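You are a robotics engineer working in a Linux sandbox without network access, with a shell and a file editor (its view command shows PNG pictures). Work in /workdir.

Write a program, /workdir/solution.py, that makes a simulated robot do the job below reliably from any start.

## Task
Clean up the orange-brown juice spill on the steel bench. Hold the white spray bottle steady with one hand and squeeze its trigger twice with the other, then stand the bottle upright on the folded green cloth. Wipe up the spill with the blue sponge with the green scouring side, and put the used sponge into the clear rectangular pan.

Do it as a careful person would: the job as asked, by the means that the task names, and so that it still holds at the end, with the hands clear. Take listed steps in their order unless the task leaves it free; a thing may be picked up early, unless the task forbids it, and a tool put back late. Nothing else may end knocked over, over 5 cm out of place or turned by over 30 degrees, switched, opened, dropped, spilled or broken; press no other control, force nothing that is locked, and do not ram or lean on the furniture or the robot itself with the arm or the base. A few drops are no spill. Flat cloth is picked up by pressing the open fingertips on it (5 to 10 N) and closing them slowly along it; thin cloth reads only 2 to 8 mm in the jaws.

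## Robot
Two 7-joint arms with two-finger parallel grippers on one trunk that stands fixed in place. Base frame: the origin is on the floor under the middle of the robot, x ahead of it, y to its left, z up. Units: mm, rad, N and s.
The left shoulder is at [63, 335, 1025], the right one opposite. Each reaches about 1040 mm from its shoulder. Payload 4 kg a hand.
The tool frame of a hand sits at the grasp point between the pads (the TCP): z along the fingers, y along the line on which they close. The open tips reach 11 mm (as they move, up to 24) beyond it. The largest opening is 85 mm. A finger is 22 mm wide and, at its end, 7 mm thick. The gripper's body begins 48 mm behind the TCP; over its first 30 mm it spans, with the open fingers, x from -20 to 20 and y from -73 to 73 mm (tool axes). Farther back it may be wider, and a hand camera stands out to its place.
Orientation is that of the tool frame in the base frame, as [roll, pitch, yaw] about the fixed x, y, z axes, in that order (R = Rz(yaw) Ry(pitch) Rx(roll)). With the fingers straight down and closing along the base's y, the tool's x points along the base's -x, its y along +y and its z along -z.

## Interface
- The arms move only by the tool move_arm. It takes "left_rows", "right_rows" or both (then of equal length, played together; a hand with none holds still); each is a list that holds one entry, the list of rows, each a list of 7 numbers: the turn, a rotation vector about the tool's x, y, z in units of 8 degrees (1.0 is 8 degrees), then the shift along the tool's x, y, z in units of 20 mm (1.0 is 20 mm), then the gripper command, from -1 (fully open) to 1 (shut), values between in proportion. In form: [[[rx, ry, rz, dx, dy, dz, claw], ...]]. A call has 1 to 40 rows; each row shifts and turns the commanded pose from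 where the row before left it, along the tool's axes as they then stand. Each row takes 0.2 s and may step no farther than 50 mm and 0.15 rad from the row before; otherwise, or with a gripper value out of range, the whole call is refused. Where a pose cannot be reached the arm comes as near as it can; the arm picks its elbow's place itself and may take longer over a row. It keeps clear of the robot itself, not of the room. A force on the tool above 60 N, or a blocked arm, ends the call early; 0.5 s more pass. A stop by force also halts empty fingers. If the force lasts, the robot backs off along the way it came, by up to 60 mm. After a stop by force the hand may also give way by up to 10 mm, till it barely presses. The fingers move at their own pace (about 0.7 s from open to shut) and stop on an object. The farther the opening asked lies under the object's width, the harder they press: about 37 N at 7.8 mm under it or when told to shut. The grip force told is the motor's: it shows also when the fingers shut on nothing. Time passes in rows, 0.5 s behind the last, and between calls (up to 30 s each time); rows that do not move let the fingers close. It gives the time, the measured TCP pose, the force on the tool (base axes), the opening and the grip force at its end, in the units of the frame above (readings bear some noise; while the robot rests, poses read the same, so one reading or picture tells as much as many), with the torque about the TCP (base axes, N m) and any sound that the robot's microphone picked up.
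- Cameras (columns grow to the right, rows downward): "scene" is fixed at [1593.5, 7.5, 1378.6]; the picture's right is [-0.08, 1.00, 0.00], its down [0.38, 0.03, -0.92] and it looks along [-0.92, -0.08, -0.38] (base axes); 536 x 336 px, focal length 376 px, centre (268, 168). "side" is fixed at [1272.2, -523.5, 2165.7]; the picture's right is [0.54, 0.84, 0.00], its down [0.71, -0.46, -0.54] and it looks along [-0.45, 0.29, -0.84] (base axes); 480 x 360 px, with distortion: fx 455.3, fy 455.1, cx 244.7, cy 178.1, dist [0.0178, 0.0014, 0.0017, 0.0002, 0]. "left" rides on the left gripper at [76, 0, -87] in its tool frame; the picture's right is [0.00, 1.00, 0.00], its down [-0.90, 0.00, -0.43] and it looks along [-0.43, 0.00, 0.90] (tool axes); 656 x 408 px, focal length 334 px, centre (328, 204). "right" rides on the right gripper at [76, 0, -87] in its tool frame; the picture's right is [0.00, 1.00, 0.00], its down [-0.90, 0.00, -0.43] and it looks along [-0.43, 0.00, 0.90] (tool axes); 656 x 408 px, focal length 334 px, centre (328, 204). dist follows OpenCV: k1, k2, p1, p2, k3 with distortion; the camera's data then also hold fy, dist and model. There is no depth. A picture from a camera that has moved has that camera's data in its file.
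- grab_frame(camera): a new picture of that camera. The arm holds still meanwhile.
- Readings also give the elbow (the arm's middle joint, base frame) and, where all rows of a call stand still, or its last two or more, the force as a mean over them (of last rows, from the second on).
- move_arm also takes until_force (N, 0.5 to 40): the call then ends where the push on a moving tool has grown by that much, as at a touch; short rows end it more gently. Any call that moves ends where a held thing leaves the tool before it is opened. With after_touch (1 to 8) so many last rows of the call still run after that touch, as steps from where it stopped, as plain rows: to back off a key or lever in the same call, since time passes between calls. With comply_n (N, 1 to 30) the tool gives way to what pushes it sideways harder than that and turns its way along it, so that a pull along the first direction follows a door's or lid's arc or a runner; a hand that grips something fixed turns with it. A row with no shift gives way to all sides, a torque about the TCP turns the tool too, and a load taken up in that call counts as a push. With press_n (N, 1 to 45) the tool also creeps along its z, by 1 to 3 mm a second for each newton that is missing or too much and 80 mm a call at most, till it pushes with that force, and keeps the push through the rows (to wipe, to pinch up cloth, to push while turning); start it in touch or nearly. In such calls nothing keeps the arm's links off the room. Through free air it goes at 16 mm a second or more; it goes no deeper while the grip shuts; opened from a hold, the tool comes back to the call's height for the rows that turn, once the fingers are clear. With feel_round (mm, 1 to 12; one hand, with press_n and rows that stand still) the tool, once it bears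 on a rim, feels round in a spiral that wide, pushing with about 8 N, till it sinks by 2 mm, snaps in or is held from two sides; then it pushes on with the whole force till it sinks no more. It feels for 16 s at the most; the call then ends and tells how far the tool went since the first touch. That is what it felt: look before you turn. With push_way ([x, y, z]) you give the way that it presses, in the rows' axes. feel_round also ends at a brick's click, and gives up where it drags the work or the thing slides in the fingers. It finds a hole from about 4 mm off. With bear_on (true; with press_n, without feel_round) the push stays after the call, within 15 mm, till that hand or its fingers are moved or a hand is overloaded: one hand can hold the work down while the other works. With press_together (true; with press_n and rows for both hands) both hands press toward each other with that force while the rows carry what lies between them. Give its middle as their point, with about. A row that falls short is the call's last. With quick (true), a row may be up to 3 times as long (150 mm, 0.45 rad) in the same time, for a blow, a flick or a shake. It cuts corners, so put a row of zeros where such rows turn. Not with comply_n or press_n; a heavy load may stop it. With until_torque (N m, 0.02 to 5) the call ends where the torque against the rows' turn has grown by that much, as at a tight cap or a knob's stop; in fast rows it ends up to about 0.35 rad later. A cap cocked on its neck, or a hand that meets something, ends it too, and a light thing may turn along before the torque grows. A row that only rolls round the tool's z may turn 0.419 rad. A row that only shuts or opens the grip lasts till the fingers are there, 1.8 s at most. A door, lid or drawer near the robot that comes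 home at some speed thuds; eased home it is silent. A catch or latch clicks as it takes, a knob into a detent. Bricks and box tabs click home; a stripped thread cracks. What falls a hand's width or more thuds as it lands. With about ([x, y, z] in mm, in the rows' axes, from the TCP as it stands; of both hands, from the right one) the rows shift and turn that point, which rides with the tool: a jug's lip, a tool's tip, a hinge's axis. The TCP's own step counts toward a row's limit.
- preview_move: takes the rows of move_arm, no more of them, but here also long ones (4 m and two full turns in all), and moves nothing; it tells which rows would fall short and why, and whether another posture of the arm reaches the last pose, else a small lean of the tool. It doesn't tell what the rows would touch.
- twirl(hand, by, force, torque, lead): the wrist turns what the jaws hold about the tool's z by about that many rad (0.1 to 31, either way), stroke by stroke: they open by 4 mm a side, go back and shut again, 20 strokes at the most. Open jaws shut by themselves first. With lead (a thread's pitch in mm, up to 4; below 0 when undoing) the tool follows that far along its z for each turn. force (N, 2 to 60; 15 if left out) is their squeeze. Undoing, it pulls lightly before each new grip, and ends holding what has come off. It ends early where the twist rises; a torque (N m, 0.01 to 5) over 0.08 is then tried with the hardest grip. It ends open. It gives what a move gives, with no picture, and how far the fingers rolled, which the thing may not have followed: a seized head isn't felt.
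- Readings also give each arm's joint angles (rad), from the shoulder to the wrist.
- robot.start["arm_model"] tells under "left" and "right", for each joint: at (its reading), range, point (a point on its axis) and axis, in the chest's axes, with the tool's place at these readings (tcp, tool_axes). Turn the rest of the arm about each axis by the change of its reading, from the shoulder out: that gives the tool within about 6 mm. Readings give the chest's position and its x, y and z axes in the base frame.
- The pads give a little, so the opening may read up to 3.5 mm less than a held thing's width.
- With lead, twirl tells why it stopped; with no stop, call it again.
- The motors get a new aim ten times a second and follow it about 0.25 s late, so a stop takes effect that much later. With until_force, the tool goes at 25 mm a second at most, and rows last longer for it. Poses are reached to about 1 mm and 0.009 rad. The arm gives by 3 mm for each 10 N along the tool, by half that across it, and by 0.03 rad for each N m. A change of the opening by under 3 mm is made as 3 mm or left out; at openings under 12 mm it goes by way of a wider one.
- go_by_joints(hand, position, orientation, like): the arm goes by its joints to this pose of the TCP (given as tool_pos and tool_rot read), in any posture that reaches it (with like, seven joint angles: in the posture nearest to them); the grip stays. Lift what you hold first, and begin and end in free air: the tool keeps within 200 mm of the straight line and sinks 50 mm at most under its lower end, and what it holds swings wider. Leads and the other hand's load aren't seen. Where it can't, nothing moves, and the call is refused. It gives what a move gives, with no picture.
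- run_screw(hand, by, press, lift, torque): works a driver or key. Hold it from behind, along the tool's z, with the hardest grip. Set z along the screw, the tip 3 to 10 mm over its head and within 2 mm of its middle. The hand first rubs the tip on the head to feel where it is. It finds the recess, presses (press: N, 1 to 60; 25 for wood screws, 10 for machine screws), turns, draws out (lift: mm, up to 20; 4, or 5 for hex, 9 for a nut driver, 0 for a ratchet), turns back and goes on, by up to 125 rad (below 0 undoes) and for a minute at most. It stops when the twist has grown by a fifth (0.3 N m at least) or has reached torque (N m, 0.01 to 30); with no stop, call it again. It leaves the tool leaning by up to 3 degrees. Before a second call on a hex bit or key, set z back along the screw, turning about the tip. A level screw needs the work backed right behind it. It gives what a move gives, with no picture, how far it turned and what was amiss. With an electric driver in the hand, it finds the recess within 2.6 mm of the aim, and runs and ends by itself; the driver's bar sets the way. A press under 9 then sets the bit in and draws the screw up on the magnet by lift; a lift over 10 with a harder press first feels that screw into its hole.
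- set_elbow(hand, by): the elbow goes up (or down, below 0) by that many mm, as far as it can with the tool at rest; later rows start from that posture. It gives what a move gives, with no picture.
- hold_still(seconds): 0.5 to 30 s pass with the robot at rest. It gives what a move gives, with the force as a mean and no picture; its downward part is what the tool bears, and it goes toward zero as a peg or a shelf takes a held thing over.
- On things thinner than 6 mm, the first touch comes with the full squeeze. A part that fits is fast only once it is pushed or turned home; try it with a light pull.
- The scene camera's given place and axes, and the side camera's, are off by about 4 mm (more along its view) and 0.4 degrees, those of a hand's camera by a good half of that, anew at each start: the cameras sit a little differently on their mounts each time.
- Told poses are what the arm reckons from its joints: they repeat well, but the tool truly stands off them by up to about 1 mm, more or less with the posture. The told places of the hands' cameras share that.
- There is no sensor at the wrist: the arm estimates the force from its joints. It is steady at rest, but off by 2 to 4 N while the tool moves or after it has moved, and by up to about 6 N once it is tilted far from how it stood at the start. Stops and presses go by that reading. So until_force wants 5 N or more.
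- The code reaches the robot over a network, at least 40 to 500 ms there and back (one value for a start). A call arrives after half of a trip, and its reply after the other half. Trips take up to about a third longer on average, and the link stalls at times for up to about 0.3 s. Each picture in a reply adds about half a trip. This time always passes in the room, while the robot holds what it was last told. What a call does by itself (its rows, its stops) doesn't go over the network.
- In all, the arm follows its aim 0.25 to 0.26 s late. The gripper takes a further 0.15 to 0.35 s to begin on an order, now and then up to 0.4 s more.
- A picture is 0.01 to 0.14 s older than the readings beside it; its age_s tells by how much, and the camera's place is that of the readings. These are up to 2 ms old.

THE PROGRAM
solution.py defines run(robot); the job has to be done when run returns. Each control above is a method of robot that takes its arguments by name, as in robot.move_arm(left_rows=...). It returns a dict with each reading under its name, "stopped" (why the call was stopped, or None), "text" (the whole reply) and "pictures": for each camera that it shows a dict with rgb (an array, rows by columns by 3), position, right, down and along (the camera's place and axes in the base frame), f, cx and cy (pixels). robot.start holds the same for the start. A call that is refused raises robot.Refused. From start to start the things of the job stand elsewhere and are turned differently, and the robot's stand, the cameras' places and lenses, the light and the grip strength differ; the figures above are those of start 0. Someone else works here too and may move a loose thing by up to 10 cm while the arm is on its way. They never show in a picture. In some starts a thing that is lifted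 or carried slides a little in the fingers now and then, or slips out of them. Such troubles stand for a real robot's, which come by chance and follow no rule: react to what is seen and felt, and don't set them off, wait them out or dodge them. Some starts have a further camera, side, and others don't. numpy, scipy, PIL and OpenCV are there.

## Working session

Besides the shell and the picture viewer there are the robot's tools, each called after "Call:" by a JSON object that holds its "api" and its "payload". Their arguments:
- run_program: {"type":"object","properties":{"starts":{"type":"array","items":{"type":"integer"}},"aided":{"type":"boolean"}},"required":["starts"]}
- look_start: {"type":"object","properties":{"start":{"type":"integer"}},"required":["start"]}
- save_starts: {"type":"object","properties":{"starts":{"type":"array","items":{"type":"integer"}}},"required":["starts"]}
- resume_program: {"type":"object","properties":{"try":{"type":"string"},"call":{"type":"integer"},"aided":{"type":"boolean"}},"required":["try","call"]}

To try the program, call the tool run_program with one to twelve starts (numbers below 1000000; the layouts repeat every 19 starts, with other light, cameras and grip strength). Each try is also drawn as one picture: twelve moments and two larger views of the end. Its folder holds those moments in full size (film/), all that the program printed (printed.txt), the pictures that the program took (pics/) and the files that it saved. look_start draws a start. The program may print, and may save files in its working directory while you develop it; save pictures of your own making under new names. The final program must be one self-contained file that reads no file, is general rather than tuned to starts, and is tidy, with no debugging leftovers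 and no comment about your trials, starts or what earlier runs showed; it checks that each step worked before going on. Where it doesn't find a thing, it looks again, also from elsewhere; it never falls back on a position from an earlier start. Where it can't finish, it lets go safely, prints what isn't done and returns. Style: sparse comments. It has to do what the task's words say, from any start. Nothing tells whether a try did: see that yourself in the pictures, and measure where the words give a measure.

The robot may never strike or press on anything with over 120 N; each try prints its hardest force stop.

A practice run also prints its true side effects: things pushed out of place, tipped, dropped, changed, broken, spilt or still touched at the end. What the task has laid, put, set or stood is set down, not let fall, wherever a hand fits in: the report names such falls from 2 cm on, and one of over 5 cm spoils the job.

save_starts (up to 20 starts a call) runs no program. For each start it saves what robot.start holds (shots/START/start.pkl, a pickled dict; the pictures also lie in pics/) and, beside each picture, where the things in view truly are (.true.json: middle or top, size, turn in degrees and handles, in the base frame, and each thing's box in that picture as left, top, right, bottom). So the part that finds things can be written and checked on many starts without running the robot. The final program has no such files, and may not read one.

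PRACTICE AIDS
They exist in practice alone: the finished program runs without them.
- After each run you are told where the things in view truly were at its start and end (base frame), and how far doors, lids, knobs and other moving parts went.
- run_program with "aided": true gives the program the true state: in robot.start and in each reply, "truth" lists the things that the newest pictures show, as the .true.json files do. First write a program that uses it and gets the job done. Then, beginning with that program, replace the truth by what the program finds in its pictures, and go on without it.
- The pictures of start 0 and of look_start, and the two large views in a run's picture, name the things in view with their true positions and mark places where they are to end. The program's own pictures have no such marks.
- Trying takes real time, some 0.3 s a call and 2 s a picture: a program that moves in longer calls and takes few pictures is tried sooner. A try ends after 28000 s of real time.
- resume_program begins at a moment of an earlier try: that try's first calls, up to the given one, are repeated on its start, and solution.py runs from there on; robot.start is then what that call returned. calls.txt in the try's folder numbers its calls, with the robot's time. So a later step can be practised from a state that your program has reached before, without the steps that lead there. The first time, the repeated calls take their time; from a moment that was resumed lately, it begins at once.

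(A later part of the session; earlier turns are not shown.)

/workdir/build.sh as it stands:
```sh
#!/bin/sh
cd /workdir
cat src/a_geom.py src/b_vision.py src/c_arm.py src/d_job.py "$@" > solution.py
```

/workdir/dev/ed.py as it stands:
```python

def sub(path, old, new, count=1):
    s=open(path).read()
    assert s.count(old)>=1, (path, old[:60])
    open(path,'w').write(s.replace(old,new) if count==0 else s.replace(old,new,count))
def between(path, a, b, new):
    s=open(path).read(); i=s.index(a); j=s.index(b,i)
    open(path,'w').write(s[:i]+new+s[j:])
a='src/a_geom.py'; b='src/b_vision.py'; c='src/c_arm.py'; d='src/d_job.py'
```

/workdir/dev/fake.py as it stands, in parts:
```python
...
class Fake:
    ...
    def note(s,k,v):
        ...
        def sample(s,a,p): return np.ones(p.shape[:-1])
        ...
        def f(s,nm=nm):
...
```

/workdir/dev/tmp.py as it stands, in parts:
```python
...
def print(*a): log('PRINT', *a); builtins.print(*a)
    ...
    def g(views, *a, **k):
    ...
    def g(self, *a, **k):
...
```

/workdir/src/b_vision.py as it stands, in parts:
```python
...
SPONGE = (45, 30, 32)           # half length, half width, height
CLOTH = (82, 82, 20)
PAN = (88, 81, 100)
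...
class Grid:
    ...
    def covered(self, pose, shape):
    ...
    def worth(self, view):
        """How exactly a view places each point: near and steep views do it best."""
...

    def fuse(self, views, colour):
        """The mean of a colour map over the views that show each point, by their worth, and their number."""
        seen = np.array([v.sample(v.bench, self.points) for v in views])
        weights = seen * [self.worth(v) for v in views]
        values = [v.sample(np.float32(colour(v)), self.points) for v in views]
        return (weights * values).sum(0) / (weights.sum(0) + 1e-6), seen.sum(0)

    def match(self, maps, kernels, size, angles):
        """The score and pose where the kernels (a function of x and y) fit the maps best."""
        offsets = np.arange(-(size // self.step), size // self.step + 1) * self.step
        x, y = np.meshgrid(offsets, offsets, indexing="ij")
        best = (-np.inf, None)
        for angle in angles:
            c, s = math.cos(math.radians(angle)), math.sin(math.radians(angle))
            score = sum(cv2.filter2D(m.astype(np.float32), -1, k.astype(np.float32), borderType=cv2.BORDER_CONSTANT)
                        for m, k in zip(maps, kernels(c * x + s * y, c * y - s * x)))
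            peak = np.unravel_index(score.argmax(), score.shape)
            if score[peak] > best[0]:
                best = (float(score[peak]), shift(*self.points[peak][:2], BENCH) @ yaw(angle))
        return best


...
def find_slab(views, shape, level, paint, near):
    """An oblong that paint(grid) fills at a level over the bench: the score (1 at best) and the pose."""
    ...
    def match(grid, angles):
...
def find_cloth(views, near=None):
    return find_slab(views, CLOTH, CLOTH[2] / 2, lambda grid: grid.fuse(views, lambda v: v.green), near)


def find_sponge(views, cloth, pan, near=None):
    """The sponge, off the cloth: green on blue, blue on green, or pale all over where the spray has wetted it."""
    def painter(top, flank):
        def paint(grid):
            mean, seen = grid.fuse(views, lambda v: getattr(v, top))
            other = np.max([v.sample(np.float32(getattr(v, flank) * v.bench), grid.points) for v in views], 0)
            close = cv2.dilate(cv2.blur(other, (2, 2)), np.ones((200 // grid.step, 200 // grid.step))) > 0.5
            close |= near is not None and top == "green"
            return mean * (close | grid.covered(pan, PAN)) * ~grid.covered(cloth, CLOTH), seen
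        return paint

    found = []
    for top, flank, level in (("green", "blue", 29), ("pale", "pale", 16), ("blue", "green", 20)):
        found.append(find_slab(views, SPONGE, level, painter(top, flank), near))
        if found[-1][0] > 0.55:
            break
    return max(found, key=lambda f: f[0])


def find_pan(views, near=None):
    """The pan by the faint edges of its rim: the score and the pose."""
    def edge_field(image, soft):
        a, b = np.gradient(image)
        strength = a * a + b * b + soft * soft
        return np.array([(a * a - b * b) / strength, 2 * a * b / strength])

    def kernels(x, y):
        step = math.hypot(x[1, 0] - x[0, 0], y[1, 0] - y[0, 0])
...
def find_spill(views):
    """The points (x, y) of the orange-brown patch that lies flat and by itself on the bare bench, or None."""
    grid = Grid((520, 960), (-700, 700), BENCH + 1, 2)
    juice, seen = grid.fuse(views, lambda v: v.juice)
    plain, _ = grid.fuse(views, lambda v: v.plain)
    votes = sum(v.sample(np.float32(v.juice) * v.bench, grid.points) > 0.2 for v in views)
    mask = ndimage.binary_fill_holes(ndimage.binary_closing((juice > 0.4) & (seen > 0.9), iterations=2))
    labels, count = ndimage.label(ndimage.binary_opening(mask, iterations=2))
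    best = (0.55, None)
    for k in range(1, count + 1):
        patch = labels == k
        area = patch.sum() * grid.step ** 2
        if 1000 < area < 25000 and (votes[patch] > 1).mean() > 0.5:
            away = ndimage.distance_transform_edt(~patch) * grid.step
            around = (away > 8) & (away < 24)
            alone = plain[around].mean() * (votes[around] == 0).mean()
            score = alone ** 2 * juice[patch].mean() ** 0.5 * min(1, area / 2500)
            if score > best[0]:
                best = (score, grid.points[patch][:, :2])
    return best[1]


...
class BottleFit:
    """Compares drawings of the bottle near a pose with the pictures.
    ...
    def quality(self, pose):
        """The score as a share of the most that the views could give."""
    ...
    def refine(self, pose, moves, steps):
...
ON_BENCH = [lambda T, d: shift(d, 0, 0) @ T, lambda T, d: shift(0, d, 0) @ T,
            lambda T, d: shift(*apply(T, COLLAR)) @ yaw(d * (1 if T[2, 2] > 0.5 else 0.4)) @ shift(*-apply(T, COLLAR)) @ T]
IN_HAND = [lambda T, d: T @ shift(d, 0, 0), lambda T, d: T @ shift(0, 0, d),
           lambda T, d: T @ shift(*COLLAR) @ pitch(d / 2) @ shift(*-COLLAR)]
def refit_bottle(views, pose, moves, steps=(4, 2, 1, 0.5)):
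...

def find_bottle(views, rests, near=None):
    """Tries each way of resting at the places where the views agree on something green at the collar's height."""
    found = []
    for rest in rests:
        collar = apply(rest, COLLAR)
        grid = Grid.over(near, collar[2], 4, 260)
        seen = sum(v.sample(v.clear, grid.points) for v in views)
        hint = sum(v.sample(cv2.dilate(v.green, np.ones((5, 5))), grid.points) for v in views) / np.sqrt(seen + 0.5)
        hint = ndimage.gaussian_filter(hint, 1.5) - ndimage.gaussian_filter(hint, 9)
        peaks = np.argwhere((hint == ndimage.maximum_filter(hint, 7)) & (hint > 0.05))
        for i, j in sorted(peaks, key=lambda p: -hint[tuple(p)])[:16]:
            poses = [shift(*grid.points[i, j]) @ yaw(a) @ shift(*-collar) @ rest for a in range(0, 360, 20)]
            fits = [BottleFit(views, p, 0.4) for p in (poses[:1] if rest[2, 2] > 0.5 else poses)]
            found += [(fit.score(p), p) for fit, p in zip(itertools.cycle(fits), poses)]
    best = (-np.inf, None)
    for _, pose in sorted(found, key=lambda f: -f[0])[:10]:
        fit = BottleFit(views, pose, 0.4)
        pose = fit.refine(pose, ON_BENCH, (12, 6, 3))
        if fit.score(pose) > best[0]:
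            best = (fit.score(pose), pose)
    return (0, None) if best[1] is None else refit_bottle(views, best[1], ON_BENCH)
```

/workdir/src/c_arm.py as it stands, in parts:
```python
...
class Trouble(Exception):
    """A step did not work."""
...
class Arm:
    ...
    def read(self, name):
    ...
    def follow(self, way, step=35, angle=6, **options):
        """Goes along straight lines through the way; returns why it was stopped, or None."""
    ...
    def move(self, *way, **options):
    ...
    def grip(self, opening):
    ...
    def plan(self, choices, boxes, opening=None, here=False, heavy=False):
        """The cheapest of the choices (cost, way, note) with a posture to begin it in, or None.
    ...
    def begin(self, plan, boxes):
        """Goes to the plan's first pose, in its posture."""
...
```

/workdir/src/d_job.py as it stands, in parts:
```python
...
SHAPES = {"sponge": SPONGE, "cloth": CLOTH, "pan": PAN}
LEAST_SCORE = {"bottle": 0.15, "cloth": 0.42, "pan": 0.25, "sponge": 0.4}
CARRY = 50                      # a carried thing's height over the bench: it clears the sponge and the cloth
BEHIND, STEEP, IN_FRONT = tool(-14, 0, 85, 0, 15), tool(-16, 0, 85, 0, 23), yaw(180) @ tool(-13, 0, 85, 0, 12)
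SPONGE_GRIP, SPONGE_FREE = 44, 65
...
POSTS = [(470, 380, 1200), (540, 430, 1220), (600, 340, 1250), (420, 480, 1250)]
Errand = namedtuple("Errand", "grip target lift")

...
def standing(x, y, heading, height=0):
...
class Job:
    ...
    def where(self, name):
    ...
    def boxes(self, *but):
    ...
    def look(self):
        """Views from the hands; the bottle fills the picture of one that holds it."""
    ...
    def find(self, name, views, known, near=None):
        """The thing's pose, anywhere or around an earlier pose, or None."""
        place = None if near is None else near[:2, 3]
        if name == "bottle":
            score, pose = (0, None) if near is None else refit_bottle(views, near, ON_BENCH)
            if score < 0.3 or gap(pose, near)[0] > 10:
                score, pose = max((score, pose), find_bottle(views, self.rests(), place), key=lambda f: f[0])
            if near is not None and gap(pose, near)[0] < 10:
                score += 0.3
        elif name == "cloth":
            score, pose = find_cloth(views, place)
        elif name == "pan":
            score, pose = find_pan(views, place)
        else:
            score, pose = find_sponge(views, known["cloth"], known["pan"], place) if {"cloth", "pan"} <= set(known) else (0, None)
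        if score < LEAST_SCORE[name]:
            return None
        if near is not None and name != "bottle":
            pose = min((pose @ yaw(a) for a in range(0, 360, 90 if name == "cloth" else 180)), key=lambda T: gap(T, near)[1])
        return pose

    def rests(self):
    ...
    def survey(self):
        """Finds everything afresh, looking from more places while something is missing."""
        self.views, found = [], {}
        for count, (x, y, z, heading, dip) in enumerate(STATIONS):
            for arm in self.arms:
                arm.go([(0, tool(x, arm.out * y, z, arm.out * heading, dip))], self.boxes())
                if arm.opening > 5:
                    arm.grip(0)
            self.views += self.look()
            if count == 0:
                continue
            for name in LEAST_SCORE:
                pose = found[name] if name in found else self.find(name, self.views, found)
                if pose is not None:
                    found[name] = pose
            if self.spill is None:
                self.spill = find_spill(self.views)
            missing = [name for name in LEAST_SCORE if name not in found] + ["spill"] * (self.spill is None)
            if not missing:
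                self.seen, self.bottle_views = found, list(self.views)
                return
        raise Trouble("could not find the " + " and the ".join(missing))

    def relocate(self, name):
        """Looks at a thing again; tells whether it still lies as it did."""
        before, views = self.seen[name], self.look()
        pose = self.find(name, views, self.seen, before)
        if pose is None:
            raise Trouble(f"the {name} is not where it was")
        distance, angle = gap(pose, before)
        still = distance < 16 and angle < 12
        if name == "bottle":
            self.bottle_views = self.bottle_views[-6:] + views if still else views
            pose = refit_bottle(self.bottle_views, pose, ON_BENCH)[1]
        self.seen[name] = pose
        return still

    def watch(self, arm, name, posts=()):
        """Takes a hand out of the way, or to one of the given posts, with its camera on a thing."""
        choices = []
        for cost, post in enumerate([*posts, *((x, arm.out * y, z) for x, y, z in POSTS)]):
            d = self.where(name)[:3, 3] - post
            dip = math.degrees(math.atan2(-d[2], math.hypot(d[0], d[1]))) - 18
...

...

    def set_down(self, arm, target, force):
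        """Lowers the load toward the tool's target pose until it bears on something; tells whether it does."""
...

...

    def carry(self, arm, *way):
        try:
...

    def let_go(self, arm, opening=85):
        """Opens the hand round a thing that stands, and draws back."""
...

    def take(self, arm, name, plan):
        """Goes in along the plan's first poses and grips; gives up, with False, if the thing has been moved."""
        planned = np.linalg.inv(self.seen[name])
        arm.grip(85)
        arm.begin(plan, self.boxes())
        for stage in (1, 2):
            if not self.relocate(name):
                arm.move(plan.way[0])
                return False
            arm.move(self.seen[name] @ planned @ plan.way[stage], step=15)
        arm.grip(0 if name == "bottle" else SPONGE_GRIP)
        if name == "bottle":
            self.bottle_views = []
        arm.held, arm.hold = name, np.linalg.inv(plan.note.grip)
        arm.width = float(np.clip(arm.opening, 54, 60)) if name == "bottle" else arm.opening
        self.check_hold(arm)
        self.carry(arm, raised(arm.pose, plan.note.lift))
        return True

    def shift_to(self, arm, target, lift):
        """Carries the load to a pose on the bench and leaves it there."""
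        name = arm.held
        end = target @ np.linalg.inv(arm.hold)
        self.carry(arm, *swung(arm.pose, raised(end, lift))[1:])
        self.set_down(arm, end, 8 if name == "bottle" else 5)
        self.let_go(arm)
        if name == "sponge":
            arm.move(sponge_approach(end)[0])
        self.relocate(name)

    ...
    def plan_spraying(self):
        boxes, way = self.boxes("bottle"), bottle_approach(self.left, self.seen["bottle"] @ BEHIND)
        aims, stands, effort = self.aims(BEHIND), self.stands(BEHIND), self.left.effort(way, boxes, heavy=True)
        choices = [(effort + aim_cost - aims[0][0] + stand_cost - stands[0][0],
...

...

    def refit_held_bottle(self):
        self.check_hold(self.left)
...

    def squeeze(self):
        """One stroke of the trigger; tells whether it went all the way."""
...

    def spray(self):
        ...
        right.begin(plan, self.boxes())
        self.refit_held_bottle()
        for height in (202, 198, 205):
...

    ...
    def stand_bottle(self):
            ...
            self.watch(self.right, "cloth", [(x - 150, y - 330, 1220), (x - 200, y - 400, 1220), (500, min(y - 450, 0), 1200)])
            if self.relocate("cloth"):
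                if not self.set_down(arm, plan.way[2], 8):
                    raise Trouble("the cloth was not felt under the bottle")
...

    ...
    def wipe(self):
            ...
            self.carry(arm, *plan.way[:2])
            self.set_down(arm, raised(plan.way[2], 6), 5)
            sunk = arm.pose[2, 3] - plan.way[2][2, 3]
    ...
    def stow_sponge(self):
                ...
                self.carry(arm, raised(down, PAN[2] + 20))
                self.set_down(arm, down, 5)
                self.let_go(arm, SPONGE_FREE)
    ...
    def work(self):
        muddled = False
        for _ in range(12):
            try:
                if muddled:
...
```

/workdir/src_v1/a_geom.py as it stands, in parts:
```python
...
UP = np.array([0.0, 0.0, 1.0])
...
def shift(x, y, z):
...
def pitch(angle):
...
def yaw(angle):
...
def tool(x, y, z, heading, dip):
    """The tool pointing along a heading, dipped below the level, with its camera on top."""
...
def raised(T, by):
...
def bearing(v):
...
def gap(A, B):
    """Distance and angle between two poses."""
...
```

```bash
cd /workdir && cat > dev/e1.py <<'E'
exec(open('dev/ed.py').read())
between(b,'    def fuse(self','    def match(self','''    def fuse(self, views, colour, depth=0):
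        """The mean of a colour map over the views that show each point, by their worth, and their number.

        With a depth, the colour has to show that far below the point as well.
        """
        seen = np.array([v.sample(v.bench, self.points) for v in views])
        weights = seen * [self.worth(v) for v in views]
        values = [np.min([v.sample(np.float32(getattr(v, colour)), self.points - d * UP) for d in {0, depth}], 0)
                  for v in views]
        return (weights * values).sum(0) / (weights.sum(0) + 1e-6), seen.sum(0)

''')
sub(b,'grid.fuse(views, lambda v: v.green)','grid.fuse(views, "green")')
sub(b,'grid.fuse(views, lambda v: v.juice)','grid.fuse(views, "juice")')
sub(b,'grid.fuse(views, lambda v: v.plain)','grid.fuse(views, "plain")')
between(b,'def find_sponge','def find_pan','''def find_sponge(views, cloth, pan, near=None):
    """The sponge, off the cloth: green on blue, blue on green, or pale all over once the spray has wetted it."""
    def painter(top, flank):
        def paint(grid):
            mean, seen = grid.fuse(views, top, 22 * (top == flank))
            other = np.max([v.sample(np.float32(getattr(v, flank) * v.bench), grid.points) for v in views], 0)
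            close = cv2.dilate(cv2.blur(other, (2, 2)), np.ones((200 // grid.step, 200 // grid.step))) > 0.5
            close |= near is not None and top == "green"
            return mean * (close | grid.covered(pan, PAN)) * ~grid.covered(cloth, CLOTH), seen
        return paint

    found = []
    for top, flank, level in [("green", "blue", 29), ("blue", "green", 20)] + [("pale", "pale", 29)] * (near is not None):
        found.append(find_slab(views, SPONGE, level, painter(top, flank), near))
        if found[-1][0] > 0.6:
            break
    return max(found, key=lambda f: f[0])


''')
s=open(b).read(); i=s.index('    best = (-np.inf, None)\n    for _, pose in sorted(found')
open(b,'w').write(s[:i]+'''    return refit_best(views, found, ON_BENCH)


def find_held_bottle(views, hand, pose):
    """Tries the ways in which the bottle may have slid and pivoted between the fingers."""
    poses = [hand @ pitch(angle) @ np.linalg.inv(hand) @ pose @ shift(0, 0, -slid)
             for angle in range(-60, 61, 12) for slid in (0, 20, 40)]
    return refit_best(views, [(BottleFit(views, p, 0.4).score(p), p) for p in poses], IN_HAND)
''')
sub(b,'def find_bottle(views','''def refit_best(views, guesses, moves):
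    """The quality and pose of the best fit that one of the guesses (score, pose) leads to."""
    best = (-np.inf, None)
    for _, pose in sorted(guesses, key=lambda g: -g[0])[:10]:
        fit = BottleFit(views, pose, 0.4)
        pose = fit.refine(pose, moves, (12, 6, 3))
        best = max(best, (fit.score(pose), pose), key=lambda f: f[0])
    return (0, None) if best[1] is None else refit_bottle(views, best[1], moves)


def find_bottle(views''')

sub(d,'"bottle": 0.15','"bottle": 0.28')
sub(d,'tool(-14, 0, 85, 0, 15), tool(-16, 0, 85, 0, 23), yaw(180) @ tool(-13, 0, 85, 0, 12)','tool(-12, 0, 101, 0, 13), tool(-14, 0, 95, 0, 23), yaw(180) @ tool(-12, 0, 95, 0, 12)')
between(d,'            if score < 0.3 or gap','        elif name == "cloth"','''            if score < 0.5 or gap(pose, near)[0] > 10:
                score, pose = max((score, pose), find_bottle(views, self.rests(), place), key=lambda f: f[0])
''')
between(d,'            for name in LEAST_SCORE:\n','            if self.spill is None','''            for name in LEAST_SCORE:
                for near in [None] + [self.seen[name]] * (name in self.seen) if self.seen else [None]:
                    pose = found[name] if name in found else self.find(name, self.views, found, near)
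                    if pose is not None:
                        found[name] = pose
''')
sub(d,'''                for near in [None] + [self.seen[name]] * (name in self.seen) if self.seen else [None]:
''','''                for near in (None, self.seen[name]) if self.seen else (None,):
''')
between(d,'        distance, angle = gap(pose, before)\n','    def watch','''        if name == "bottle":
            pose = self.merge_bottle_views(views, before, pose)
        self.seen[name] = pose
        distance, angle = gap(pose, before)
        return distance < 16 and angle < 12

    def merge_bottle_views(self, views, before, fresh):
        """The bottle's pose from these views and the earlier ones, unless these alone put it clearly elsewhere."""
        self.bottle_views = self.bottle_views[-6:] + views
        joint = refit_bottle(self.bottle_views, before, ON_BENCH)[1]
        agreed, alone = (BottleFit(views, T).quality(T) for T in (joint, fresh))
        if max(gap(joint, fresh)) < 8 or agreed > 0.8 * alone:
            return joint
        self.bottle_views = views
        return fresh

''')
between(d,'    def set_down','    def carry','''    def set_down(self, arm, target):
        """Lowers the load toward the tool's target pose until it bears on something; tells whether it does."""
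        for _ in range(3):
            stopped = arm.follow([raised(target, -10)], step=4, until_force=8 if arm.held == "bottle" else 5)
            self.check_hold(arm)
            if not stopped or arm.pose[2, 3] < target[2, 3] + 12:
                break
        return bool(stopped)

    def check_hold(self, arm):
        """Raises Trouble if the load has left the hand, or has slid so far that the jaws have moved."""
        name, moved = arm.held, abs(arm.opening - arm.width) > 2.5
        if arm.opening < 20 or arm.read("grasp_force") < 1.5:
            self.seen[name], arm.held = arm.pose @ arm.hold, None
            raise Trouble(f"the {name} is not in the hand")
        if moved or "left the tool" in (self.link.readings["stopped"] or ""):
            arm.width = arm.opening
            raise Trouble(f"the {name} has slid in the hand")

    def refit_held_bottle(self, arm):
        """Measures how the bottle sits in the hand with the other hand's camera."""
        views = self.look()
        fit = refit_bottle(views, self.where("bottle"), IN_HAND)
        if fit[0] < 0.5:
            fit = max(fit, find_held_bottle(views, arm.pose, self.where("bottle")), key=lambda f: f[0])
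        if fit[0] < LEAST_SCORE["bottle"]:
            raise Trouble("the bottle is not to be seen in the hand")
        arm.hold = np.linalg.inv(arm.pose) @ fit[1]

''')
between(d,'    def refit_held_bottle(self):','    def squeeze','')
sub(d,'self.refit_held_bottle()','self.refit_held_bottle(left)',0)
sub(d,'self.set_down(arm, end, 8 if name == "bottle" else 5)','self.set_down(arm, end)')
sub(d,'plan.way[2], 8)','plan.way[2])'); sub(d,'raised(plan.way[2], 6), 5)','raised(plan.way[2], 6))'); sub(d,'self.set_down(arm, down, 5)','self.set_down(arm, down)')
between(d,'    def take(self','    def shift_to','''    def take(self, arm, name, plan):
        """Goes in along the plan's first poses, grips and lifts; gives False if the thing has been moved or slips."""
        planned = np.linalg.inv(self.seen[name])
        arm.grip(85)
        arm.begin(plan, self.boxes())
        for stage in (1, 2):
            if not self.relocate(name):
                arm.move(plan.way[0])
                return False
            arm.move(self.seen[name] @ planned @ plan.way[stage], step=15)
        grasp = arm.pose
        arm.grip(0 if name == "bottle" else SPONGE_GRIP)
        arm.held, arm.hold, arm.width = name, np.linalg.inv(plan.note.grip), arm.opening
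        if name == "bottle":
            self.bottle_views, arm.width = [], float(np.clip(arm.opening, 54, 60))
        try:
            self.check_hold(arm)
            self.carry(arm, raised(grasp, plan.note.lift))
        except Trouble as trouble:
            print(f"Taking it again: {trouble}.")
            if arm.held:
                arm.follow([grasp], step=4, until_force=8)
            arm.held = None
            arm.grip(85)
            arm.move(*plan.way[1::-1], step=18)
            self.relocate(name)
        return arm.held == name

''')
sub(d,'''        aims, stands, effort =''','''        aims, stands, effort =''')
between(d,'            if self.relocate("cloth"):','                self.let_go(arm)\n                self.relocate("bottle")','''            self.refit_held_bottle(arm)
            if self.relocate("cloth"):
                down = standing(*self.seen["cloth"][:2, 3], bearing(self.where("bottle")[:3, 0]), CLOTH[2])
                down = down @ np.linalg.inv(arm.hold)
                self.carry(arm, raised(down, CARRY - CLOTH[2] - 8))
                if not self.set_down(arm, down):
                    raise Trouble("the cloth was not felt under the bottle")
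''')
E
python dev/e1.py; python dev/ev.py sponge 013_start6 | cut -c1-120 | head -3; cat dev/fake.py
```

```text
013_start6 0 4 S q0.76 e1.4 a-0.4 | old q0.67 e2.2 a-0.4 | seen 1.00 [-1.  1.]
013_start6 28 2 n q0.75 e2.2 a-0.4 | old q0.17 e220.7 a59.6 | seen 1.00 [-1. -2.]
013_start6 30 4 S q0.00 e537.9 a-4.9 | old q0.48 e537.9 a-4.9 | seen 1.00 [ 45. 536.]
import sys,pickle,time,traceback,io,contextlib,os
os.environ['OMP_NUM_THREADS']='1';os.environ['OPENBLAS_NUM_THREADS']='1'
sys.path.insert(0,'dev')
exec(''.join(open(f'src/{n}.py').read() for n in('a_geom','b_vision','c_arm','d_job')))
from layouts import layout
np.set_printoptions(precision=1,suppress=True,linewidth=200)
START=pickle.load(open('shots/0/start.pkl','rb'))
SPILLS=pickle.load(open('dev/spills.pkl','rb')) if os.path.exists('dev/spills.pkl') else {}
def world(n,rng=None):
    T=layout(n); B=T['spray bottle']; S=T['sponge']; C=T['folded cleaning cloth']; P=T['returns pan']
    c=np.array(S['corners'])[:,:2]; e=max([c[1]-c[0],c[2]-c[1]],key=np.linalg.norm)
    W={'bottle':standing(*B['centre'][:2],B['yaw']+180),'sponge':standing(*S['centre'][:2],bearing(e)),'cloth':standing(*C['centre'][:2],C['yaw']),'pan':standing(*P['centre'][:2],P['yaw'])}
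    sp=SPILLS.get(n,np.array([min(max(P['centre'][0]+30,690),788),max(-190,P['centre'][1]+200)]))
    if rng is not None:
        R={'bottle':55,'sponge':50,'cloth':95,'pan':95}
        for k in W:
            for _ in range(50):
                a=rng.uniform(0,6.3); r=rng.uniform(0,100) if rng.random()<0.5 else 0
                T=shift(r*math.cos(a),r*math.sin(a),0)@W[k]@yaw(rng.uniform(0,360))
                if T[0,3]>590 and all(np.linalg.norm((T-W[o])[:2,3])>R[k]+R[o]+10 for o in W if o!=k) and np.linalg.norm(T[:2,3]-sp)>R[k]+50: W[k]=T; break
    pts=np.array([(x,y) for x in range(-45,46,3) for y in range(-45,46,3) if (x/42)**2+(y/45)**2<=1])+sp
    return W,pts
class Fake:
    class Refused(Exception): pass
    def __init__(s,W):
        s.W=W; s.ch={h:Chain(START,h) for h in('left','right')}; s.q={h:np.array(START[h+'_joint angles']) for h in s.ch}
        s.w={h:85. for h in s.ch}; s.f={h:0. for h in s.ch}; s.held={h:None for h in s.ch}; s.t=0; s.start={**START,**s.reply()}; s.worst={}; s.ev=[]
    def pose(s,h):
        p,R=s.ch[h].forward(s.q[h][None])[:2]; T=shift(*p[0]); T[:3,:3]=R[0]; return T
    def reply(s,stopped=None,text=''):
        r={'stopped':stopped,'text':text,'t':s.t}
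        for h in s.ch:
            T=s.pose(h); r.update({h+'_tool_pos':T[:3,3],h+'_tool_rot':Rotation.from_matrix(T[:3,:3]).as_euler('xyz'),h+'_joint angles':s.q[h],h+'_gripper_width':s.w[h],h+'_grasp_force':s.f[h]})
        return r
    def note(s,k,v):
        if v<s.worst.get(k,(1e9,))[0]: s.worst[k]=(round(float(v),2),round(s.t))
    def balls(s,h): return np.vstack([placed(s.pose(h),hand_balls(s.w[h])),np.column_stack([s.ch[h].links(s.q[h][None])[0],Chain.LINK_RADII])])
    def check(s,h):
        if s.held[h]: s.W[s.held[h][0]]=s.pose(h)@s.held[h][1]
        b=s.balls(h); s.note('slack',s.ch[h].slack(s.q[h])); s.note('arms',clearance(b[:,:3],b[:,3],[],s.balls('left' if h=='right' else 'right')))
        s.note('room',clearance(b[:,:3],b[:,3],ROOM[1:]))
        for k,T in s.W.items():
            if np.linalg.norm(apply(T,(0,0,200 if k=='bottle' and h=='right' and s.held['left'] else 50))-s.pose(h)[:3,3])>135:
                s.note(k,clearance(b[:,:3],b[:,3],boxes_of_bottle(T) if k=='bottle' else [box_of(T,SHAPES[k])]))
    def go_by_joints(s,hand,position,orientation,like):
        d=np.abs(np.array(like)-s.q[hand]).max()
        for q in np.linspace(s.q[hand],like,12): s.q[hand]=q; s.check(hand)
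        s.t+=3*d+.5; return s.reply()
    def move_arm(s,left_rows=None,right_rows=None,until_force=None,**k):
        h='left' if left_rows else 'right'; rows=(left_rows or right_rows)[0]; T=s.pose(h); text=''; ch=s.ch[h]
        assert len(rows)<=40
        for r in rows:
            assert np.linalg.norm(r[3:6])*20<=50 and np.linalg.norm(r[:3])*math.radians(8)<=0.15 and abs(r[6])<=1,r
            D=shift(*np.array(r[3:6])*20); D[:3,:3]=Rotation.from_rotvec(np.radians(np.array(r[:3])*8)).as_matrix(); T=T@D
            for _ in range(4):
                q=ch.toward(s.q[h][None],T)[0][0]; s.q[h]=np.clip(s.q[h]+np.clip(q-s.q[h],-.3,.3),ch.low,ch.high)
            s.t+=.2; w=(1-r[6])*42.5; s.w[h]=w; s.f[h]=0; P=s.pose(h)
            if s.held[h] and w>60:
                k=s.held[h][0]; W=s.W[k]; s.W[k]=standing(*W[:2,3],bearing(W[:3,0]),20*(k=='bottle' and W[2,3]>810)); s.held[h]=None; s.ev.append(f'put {k} {W[:3,3]} {bearing(W[:3,0]):.0f}')
            if not s.held[h] and w<55:
                for k,z in(('bottle',85),('sponge',34)):
                    if np.linalg.norm(apply(s.W[k],(0,0,z))-P[:3,3])<20 and not(k=='sponge' and w<40):
                        if k=='sponge':
                            s.ev.append(f'skew{(bearing(s.W[k][:3,1])-bearing(P[:3,1])+90)%180-90:.0f} cant{math.degrees(math.asin(P[2,1])):.0f} lean{math.degrees(math.acos(-P[2,2])):.0f}')
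                            lean=math.degrees(math.atan2(P[2,0],-P[2,2])); s.W[k]=P@np.linalg.inv(sponge_grip(lean))
                        s.held[h]=(k,np.linalg.inv(P)@s.W[k]); s.ev.append(f'{h[0]} takes {k} h{heading_of(P):.0f}')
                if np.linalg.norm(apply(s.W['bottle'],(10,0,202))-P[:3,3])<15 and w<48: s.w[h]=48; s.f[h]=30; text='heard: click'
            if s.held[h]: s.w[h],s.f[h]=(56.4,37) if s.held[h][0]=='bottle' else (w,5)
            s.check(h)
            if until_force and s.held[h]:
                k=s.held[h][0]; W=s.W[k]; floor=820 if k=='bottle' and np.linalg.norm((W-s.W['cloth'])[:2,3])<80 else 801
                if W[2,3]<floor: return s.reply('force')
        s.t+=.5; return s.reply(None,text)
def trial(n,seed=None):
    W,pts=world(n,None if seed is None else np.random.default_rng(seed)); F=Fake(W)
    desc=' '.join(f'{k[0]}({T[0,3]:.0f},{T[1,3]:.0f},{bearing(T[:3,0]):.0f})' for k,T in W.items())
    class V:
        plain=1
        def sample(s,a,p): return np.ones(p.shape[:-1])
    Job.look=lambda s,*a:[V()]; Job.find=lambda s,name,v,known,near=None: F.W[name].copy() if name=='bottle' or near is None else min((F.W[name]@yaw(a) for a in(0,180)),key=lambda T:gap(T,near)[1])
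    g=globals(); g['find_spill']=lambda v:pts; g['share_seen']=lambda *a:1; g['find_traces']=lambda v,s:([],1); g['refit_bottle']=lambda v,p,m:(1,F.W['bottle'].copy())
    for nm in('plan_spraying','plan_turning'):
        if not hasattr(Job,'_'+nm): setattr(Job,'_'+nm,getattr(Job,nm))
        def f(s,nm=nm):
            r=getattr(s,'_'+nm)(); p=r[1] if nm=='plan_turning' else r; F.ev.append(nm[5]+(f'{p.cost:.1f}'+('' if p.note.lift else 'SLIDE') if p else '-')); return r
        setattr(Job,nm,f)
    t=time.time(); o=io.StringIO()
    with contextlib.redirect_stdout(o):
        try: run(F)
        except Exception: print(traceback.format_exc()[-600:])
    out=o.getvalue().strip().split('\n'); ok=out==['The job is done.']; bad={k:v for k,v in F.worst.items() if v[0]<(0.05 if k=='slack' else 5)}
    return ok and not bad,f"{n}/{seed} {desc} cpu{time.time()-t:.0f} t{F.t:.0f} {'' if ok else out[:3]+out[-1:]} {bad or ''}\n      "+'; '.join(F.ev[:16])
if __name__=='__main__':
    from multiprocessing import Pool
    if sys.argv[1]=='r': jobs=[(s%19,s) for s in range(int(sys.argv[2]),int(sys.argv[3]))]
    else: jobs=[(int(a),) for a in sys.argv[1:]]
    with Pool(2) as p: R=p.starmap(trial,jobs,1)
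    for ok,txt in R:
        if not ok or sys.argv[1]!='r': print(txt)
    print(sum(r[0] for r in R),'of',len(R))
```

```bash
cd /workdir && python - <<'E'
exec(open('dev/ed.py').read())
sub('dev/fake.py',"(('bottle',85),","(('bottle',98),")
sub('dev/fake.py',"    g=globals();","    Job.merge_bottle_views=lambda s,v,b,f:f\n    g=globals();")
E
time python dev/fake.py $(seq 0 18) | cut -c1-260
```

```text
0/None b(619,17,-106) s(662,171,172) c(713,416,-141) p(672,-497,-33) cpu4 t144  
      s1.2; l takes bottle h-106; put bottle [713. 416. 818.] -45; skew-0 cant-0 lean34; r takes sponge h-8; put sponge [ 672.  -497.   809.4] 20
1/None b(676,152,-88) s(659,-231,-96) c(772,398,176) p(749,-454,-111) cpu3 t141  
      s1.3; l takes bottle h-88; put bottle [772. 398. 818.] -45; skew0 cant0 lean34; r takes sponge h84; put sponge [ 749.  -454.   805.6] 20
2/None b(650,-54,65) s(834,-35,109) c(680,477,105) p(763,-458,-180) cpu12 t203  
      s-; t1.2; r takes bottle h65; put bottle [725.2  60.2 797.5] 45; s4.4; l takes bottle h45; put bottle [680. 477. 818.] -30; skew-10 cant-0 lean45; l takes sponge h-61; put sponge [685.2 -19.8 798. ] -30; skew-0 cant-0 lean34; r takes sponge h-30; put spo
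3/None b(649,229,6) s(704,71,157) c(671,434,-165) p(749,-336,-88) cpu7 t184  
      s-; t2.8; r takes bottle h6; put bottle [649. 229. 798.] 30; s4.4; l takes bottle h30; put bottle [671. 434. 818.] -45; skew-0 cant-0 lean34; r takes sponge h-23; put sponge [ 749.  -336.   805.6] 40
4/None b(628,-21,120) s(794,29,98) c(693,552,119) p(702,-556,-165) cpu14 t239  
      s-; t6.8; l takes bottle h-60; put bottle [628. -21. 798.] 90; s-; t1.6; r takes bottle h90; put bottle [681.5 105.1 798. ] 45; s5.1; l takes bottle h45; put bottle [693. 552. 818.] -30; skew-10 cant-0 lean45; l takes sponge h-72; put sponge [681.5  65.1
5/None b(732,436,128) s(654,169,122) c(687,639,80) p(685,-480,36) cpu15 t241  
      s-; t6.2; l takes bottle h-52; put bottle [679.4  37.3 798. ] 90; s-; t1.6; r takes bottle h90; put bottle [719.4  37.3 798. ] 15; s3.2; l takes bottle h15; put bottle [687. 639. 818.] -30; skew-0 cant-0 lean25; l takes sponge h-58; put sponge [679.4 117
6/None b(656,220,150) s(720,-81,-108) c(725,437,101) p(743,-568,-72) cpu10 t218  
      s-; t11.2; l takes bottle h-30; put bottle [679.7  99.5 798. ] 90; s-; t1.3; r takes bottle h90; put bottle [679.7 179.5 798. ] 60; s4.5; l takes bottle h60; put bottle [725. 437. 818.] -45; skew0 cant0 lean34; r takes sponge h72; put sponge [ 743.  -568
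7/None b(669,151,-106) s(788,-56,-145) c(723,428,-139) p(694,-447,177) cpu4 t161  
      s-; t1.5; r takes bottle h74; put bottle [679.7  62.3 798. ] -90; s0.7; l takes bottle h-90; put bottle [723. 428. 818.] -45; skew0 cant0 lean27; r takes sponge h35; put sponge [ 694.  -447.   805.6] -50
8/None b(586,164,-6) s(757,-74,-103) c(684,352,89) p(643,-420,-72) cpu8 t195  
      s-; t2.5; r takes bottle h-6; put bottle [628.2 176.5 798. ] 30; s4.7; l takes bottle h30; put bottle [684. 352. 818.] -45; skew0 cant0 lean34; r takes sponge h77; put sponge [ 643.  -420.   809.4] -20
9/None b(590,172,21) s(621,-8,117) c(657,541,53) p(650,-383,-108) cpu9 t189  
      s-; t1.5; r takes bottle h21; put bottle [629.7 189.3 798. ] 30; s4.7; l takes bottle h30; put bottle [657. 541. 818.] -45; skew8 cant0 lean20; r takes sponge h109; put sponge [ 650.  -383.   801.8] 20
10/None b(905,-2,67) s(709,83,147) c(735,324,-89) p(731,-378,118) cpu6 t195  
      s-; t13.2SLIDE; r takes bottle h67; put bottle [781.  -58.  796.7] 0; s2.9; l takes bottle h0; put bottle [735. 324. 818.] -45; skew-15 cant-0 lean34; r takes sponge h-18; put sponge [ 731.  -378.   809.4] -10
11/None b(624,105,-57) s(770,5,136) c(667,572,-161) p(720,-409,91) cpu4 t154  
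      s2.8; l takes bottle h-57; put bottle [667. 572. 818.] -45; skew-15 cant-0 lean34; r takes sponge h-29; put sponge [ 720.  -409.   805.6] 40
12/None b(727,185,116) s(755,51,148) c(739,473,-22) p(653,-509,-107) cpu9 t212  
      s-; t5.0; l takes bottle h-64; put bottle [630.  90. 798.] 90; s-; t1.4; r takes bottle h90; put bottle [670. 170. 798.] 60; s5.0; l takes bottle h60; put bottle [739. 473. 818.] -45; skew-15 cant-0 lean34; r takes sponge h-17; put sponge [ 653.  -509.  
13/None b(683,76,-19) s(626,-132,-132) c(712,431,-9) p(663,-397,25) cpu5 t150  
      s5.9; l takes bottle h-19; put bottle [712. 431. 818.] -45; skew0 cant0 lean27; r takes sponge h48; put sponge [ 663.  -397.   805.6] -30
14/None b(690,60,-58) s(831,124,-107) c(752,441,-166) p(719,-328,5) cpu8 t175  
      s1.4; l takes bottle h-58; put bottle [752. 441. 818.] -45; skew18 cant0 lean45; r takes sponge h55; put sponge [689.  72. 798.] 60; skew0 cant0 lean34; r takes sponge h60; put sponge [ 719.  -328.   805.6] -50
15/None b(698,-25,32) s(629,-174,180) c(662,345,107) p(759,-346,-9) cpu4 t159  
      s4.0; l takes bottle h32; put bottle [662. 345. 818.] -45; skew-0 cant-0 lean34; r takes sponge h0; put sponge [ 759.  -346.   805.6] 40
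16/None b(610,162,158) s(734,8,164) c(653,515,22) p(672,-438,29) cpu5 t178  
      s-; t5.3; r takes bottle h-22; put bottle [610. 162. 798.] -90; s0.7; l takes bottle h-90; put bottle [653. 515. 818.] -45; skew-0 cant-0 lean27; r takes sponge h-16; put sponge [ 672.  -438.   805.6] -20
17/None b(750,147,-154) s(863,-15,-114) c(706,317,-4) p(767,-427,-89) cpu5 t169  
      s-; t5.1; r takes bottle h26; put bottle [728.  50. 798.] -90; s1.1; l takes bottle h-90; put bottle [706. 317. 818.] -60; skew15 cant0 lean34; r takes sponge h51; put sponge [ 767.  -427.   805.6] -40
18/None b(702,43,-109) s(711,-89,-165) c(673,318,-112) p(718,-555,148) cpu4 t161  
      s-; t0.9; r takes bottle h71; put bottle [688.  50. 798.] -90; s0.9; l takes bottle h-90; put bottle [673. 318. 818.] -60; skew-0 cant-0 lean34; r takes sponge h15; put sponge [ 718.  -555.   805.6] 20
19 of 19
real	1m10.042s
user	2m14.276s
sys	0m0.242s
```

```bash
cd /workdir && python - <<'E'
exec(open('dev/ed.py').read())
sub(d,'for _ in range(12):\n            try:','for _ in range(ATTEMPTS):\n            try:')
sub(d,'Errand = namedtuple','ATTEMPTS = 12\nErrand = namedtuple')
open('dev/spy.py','a').write('ATTEMPTS = 5\n')
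E
./build.sh dev/spy.py
```

```text
(no output)
```

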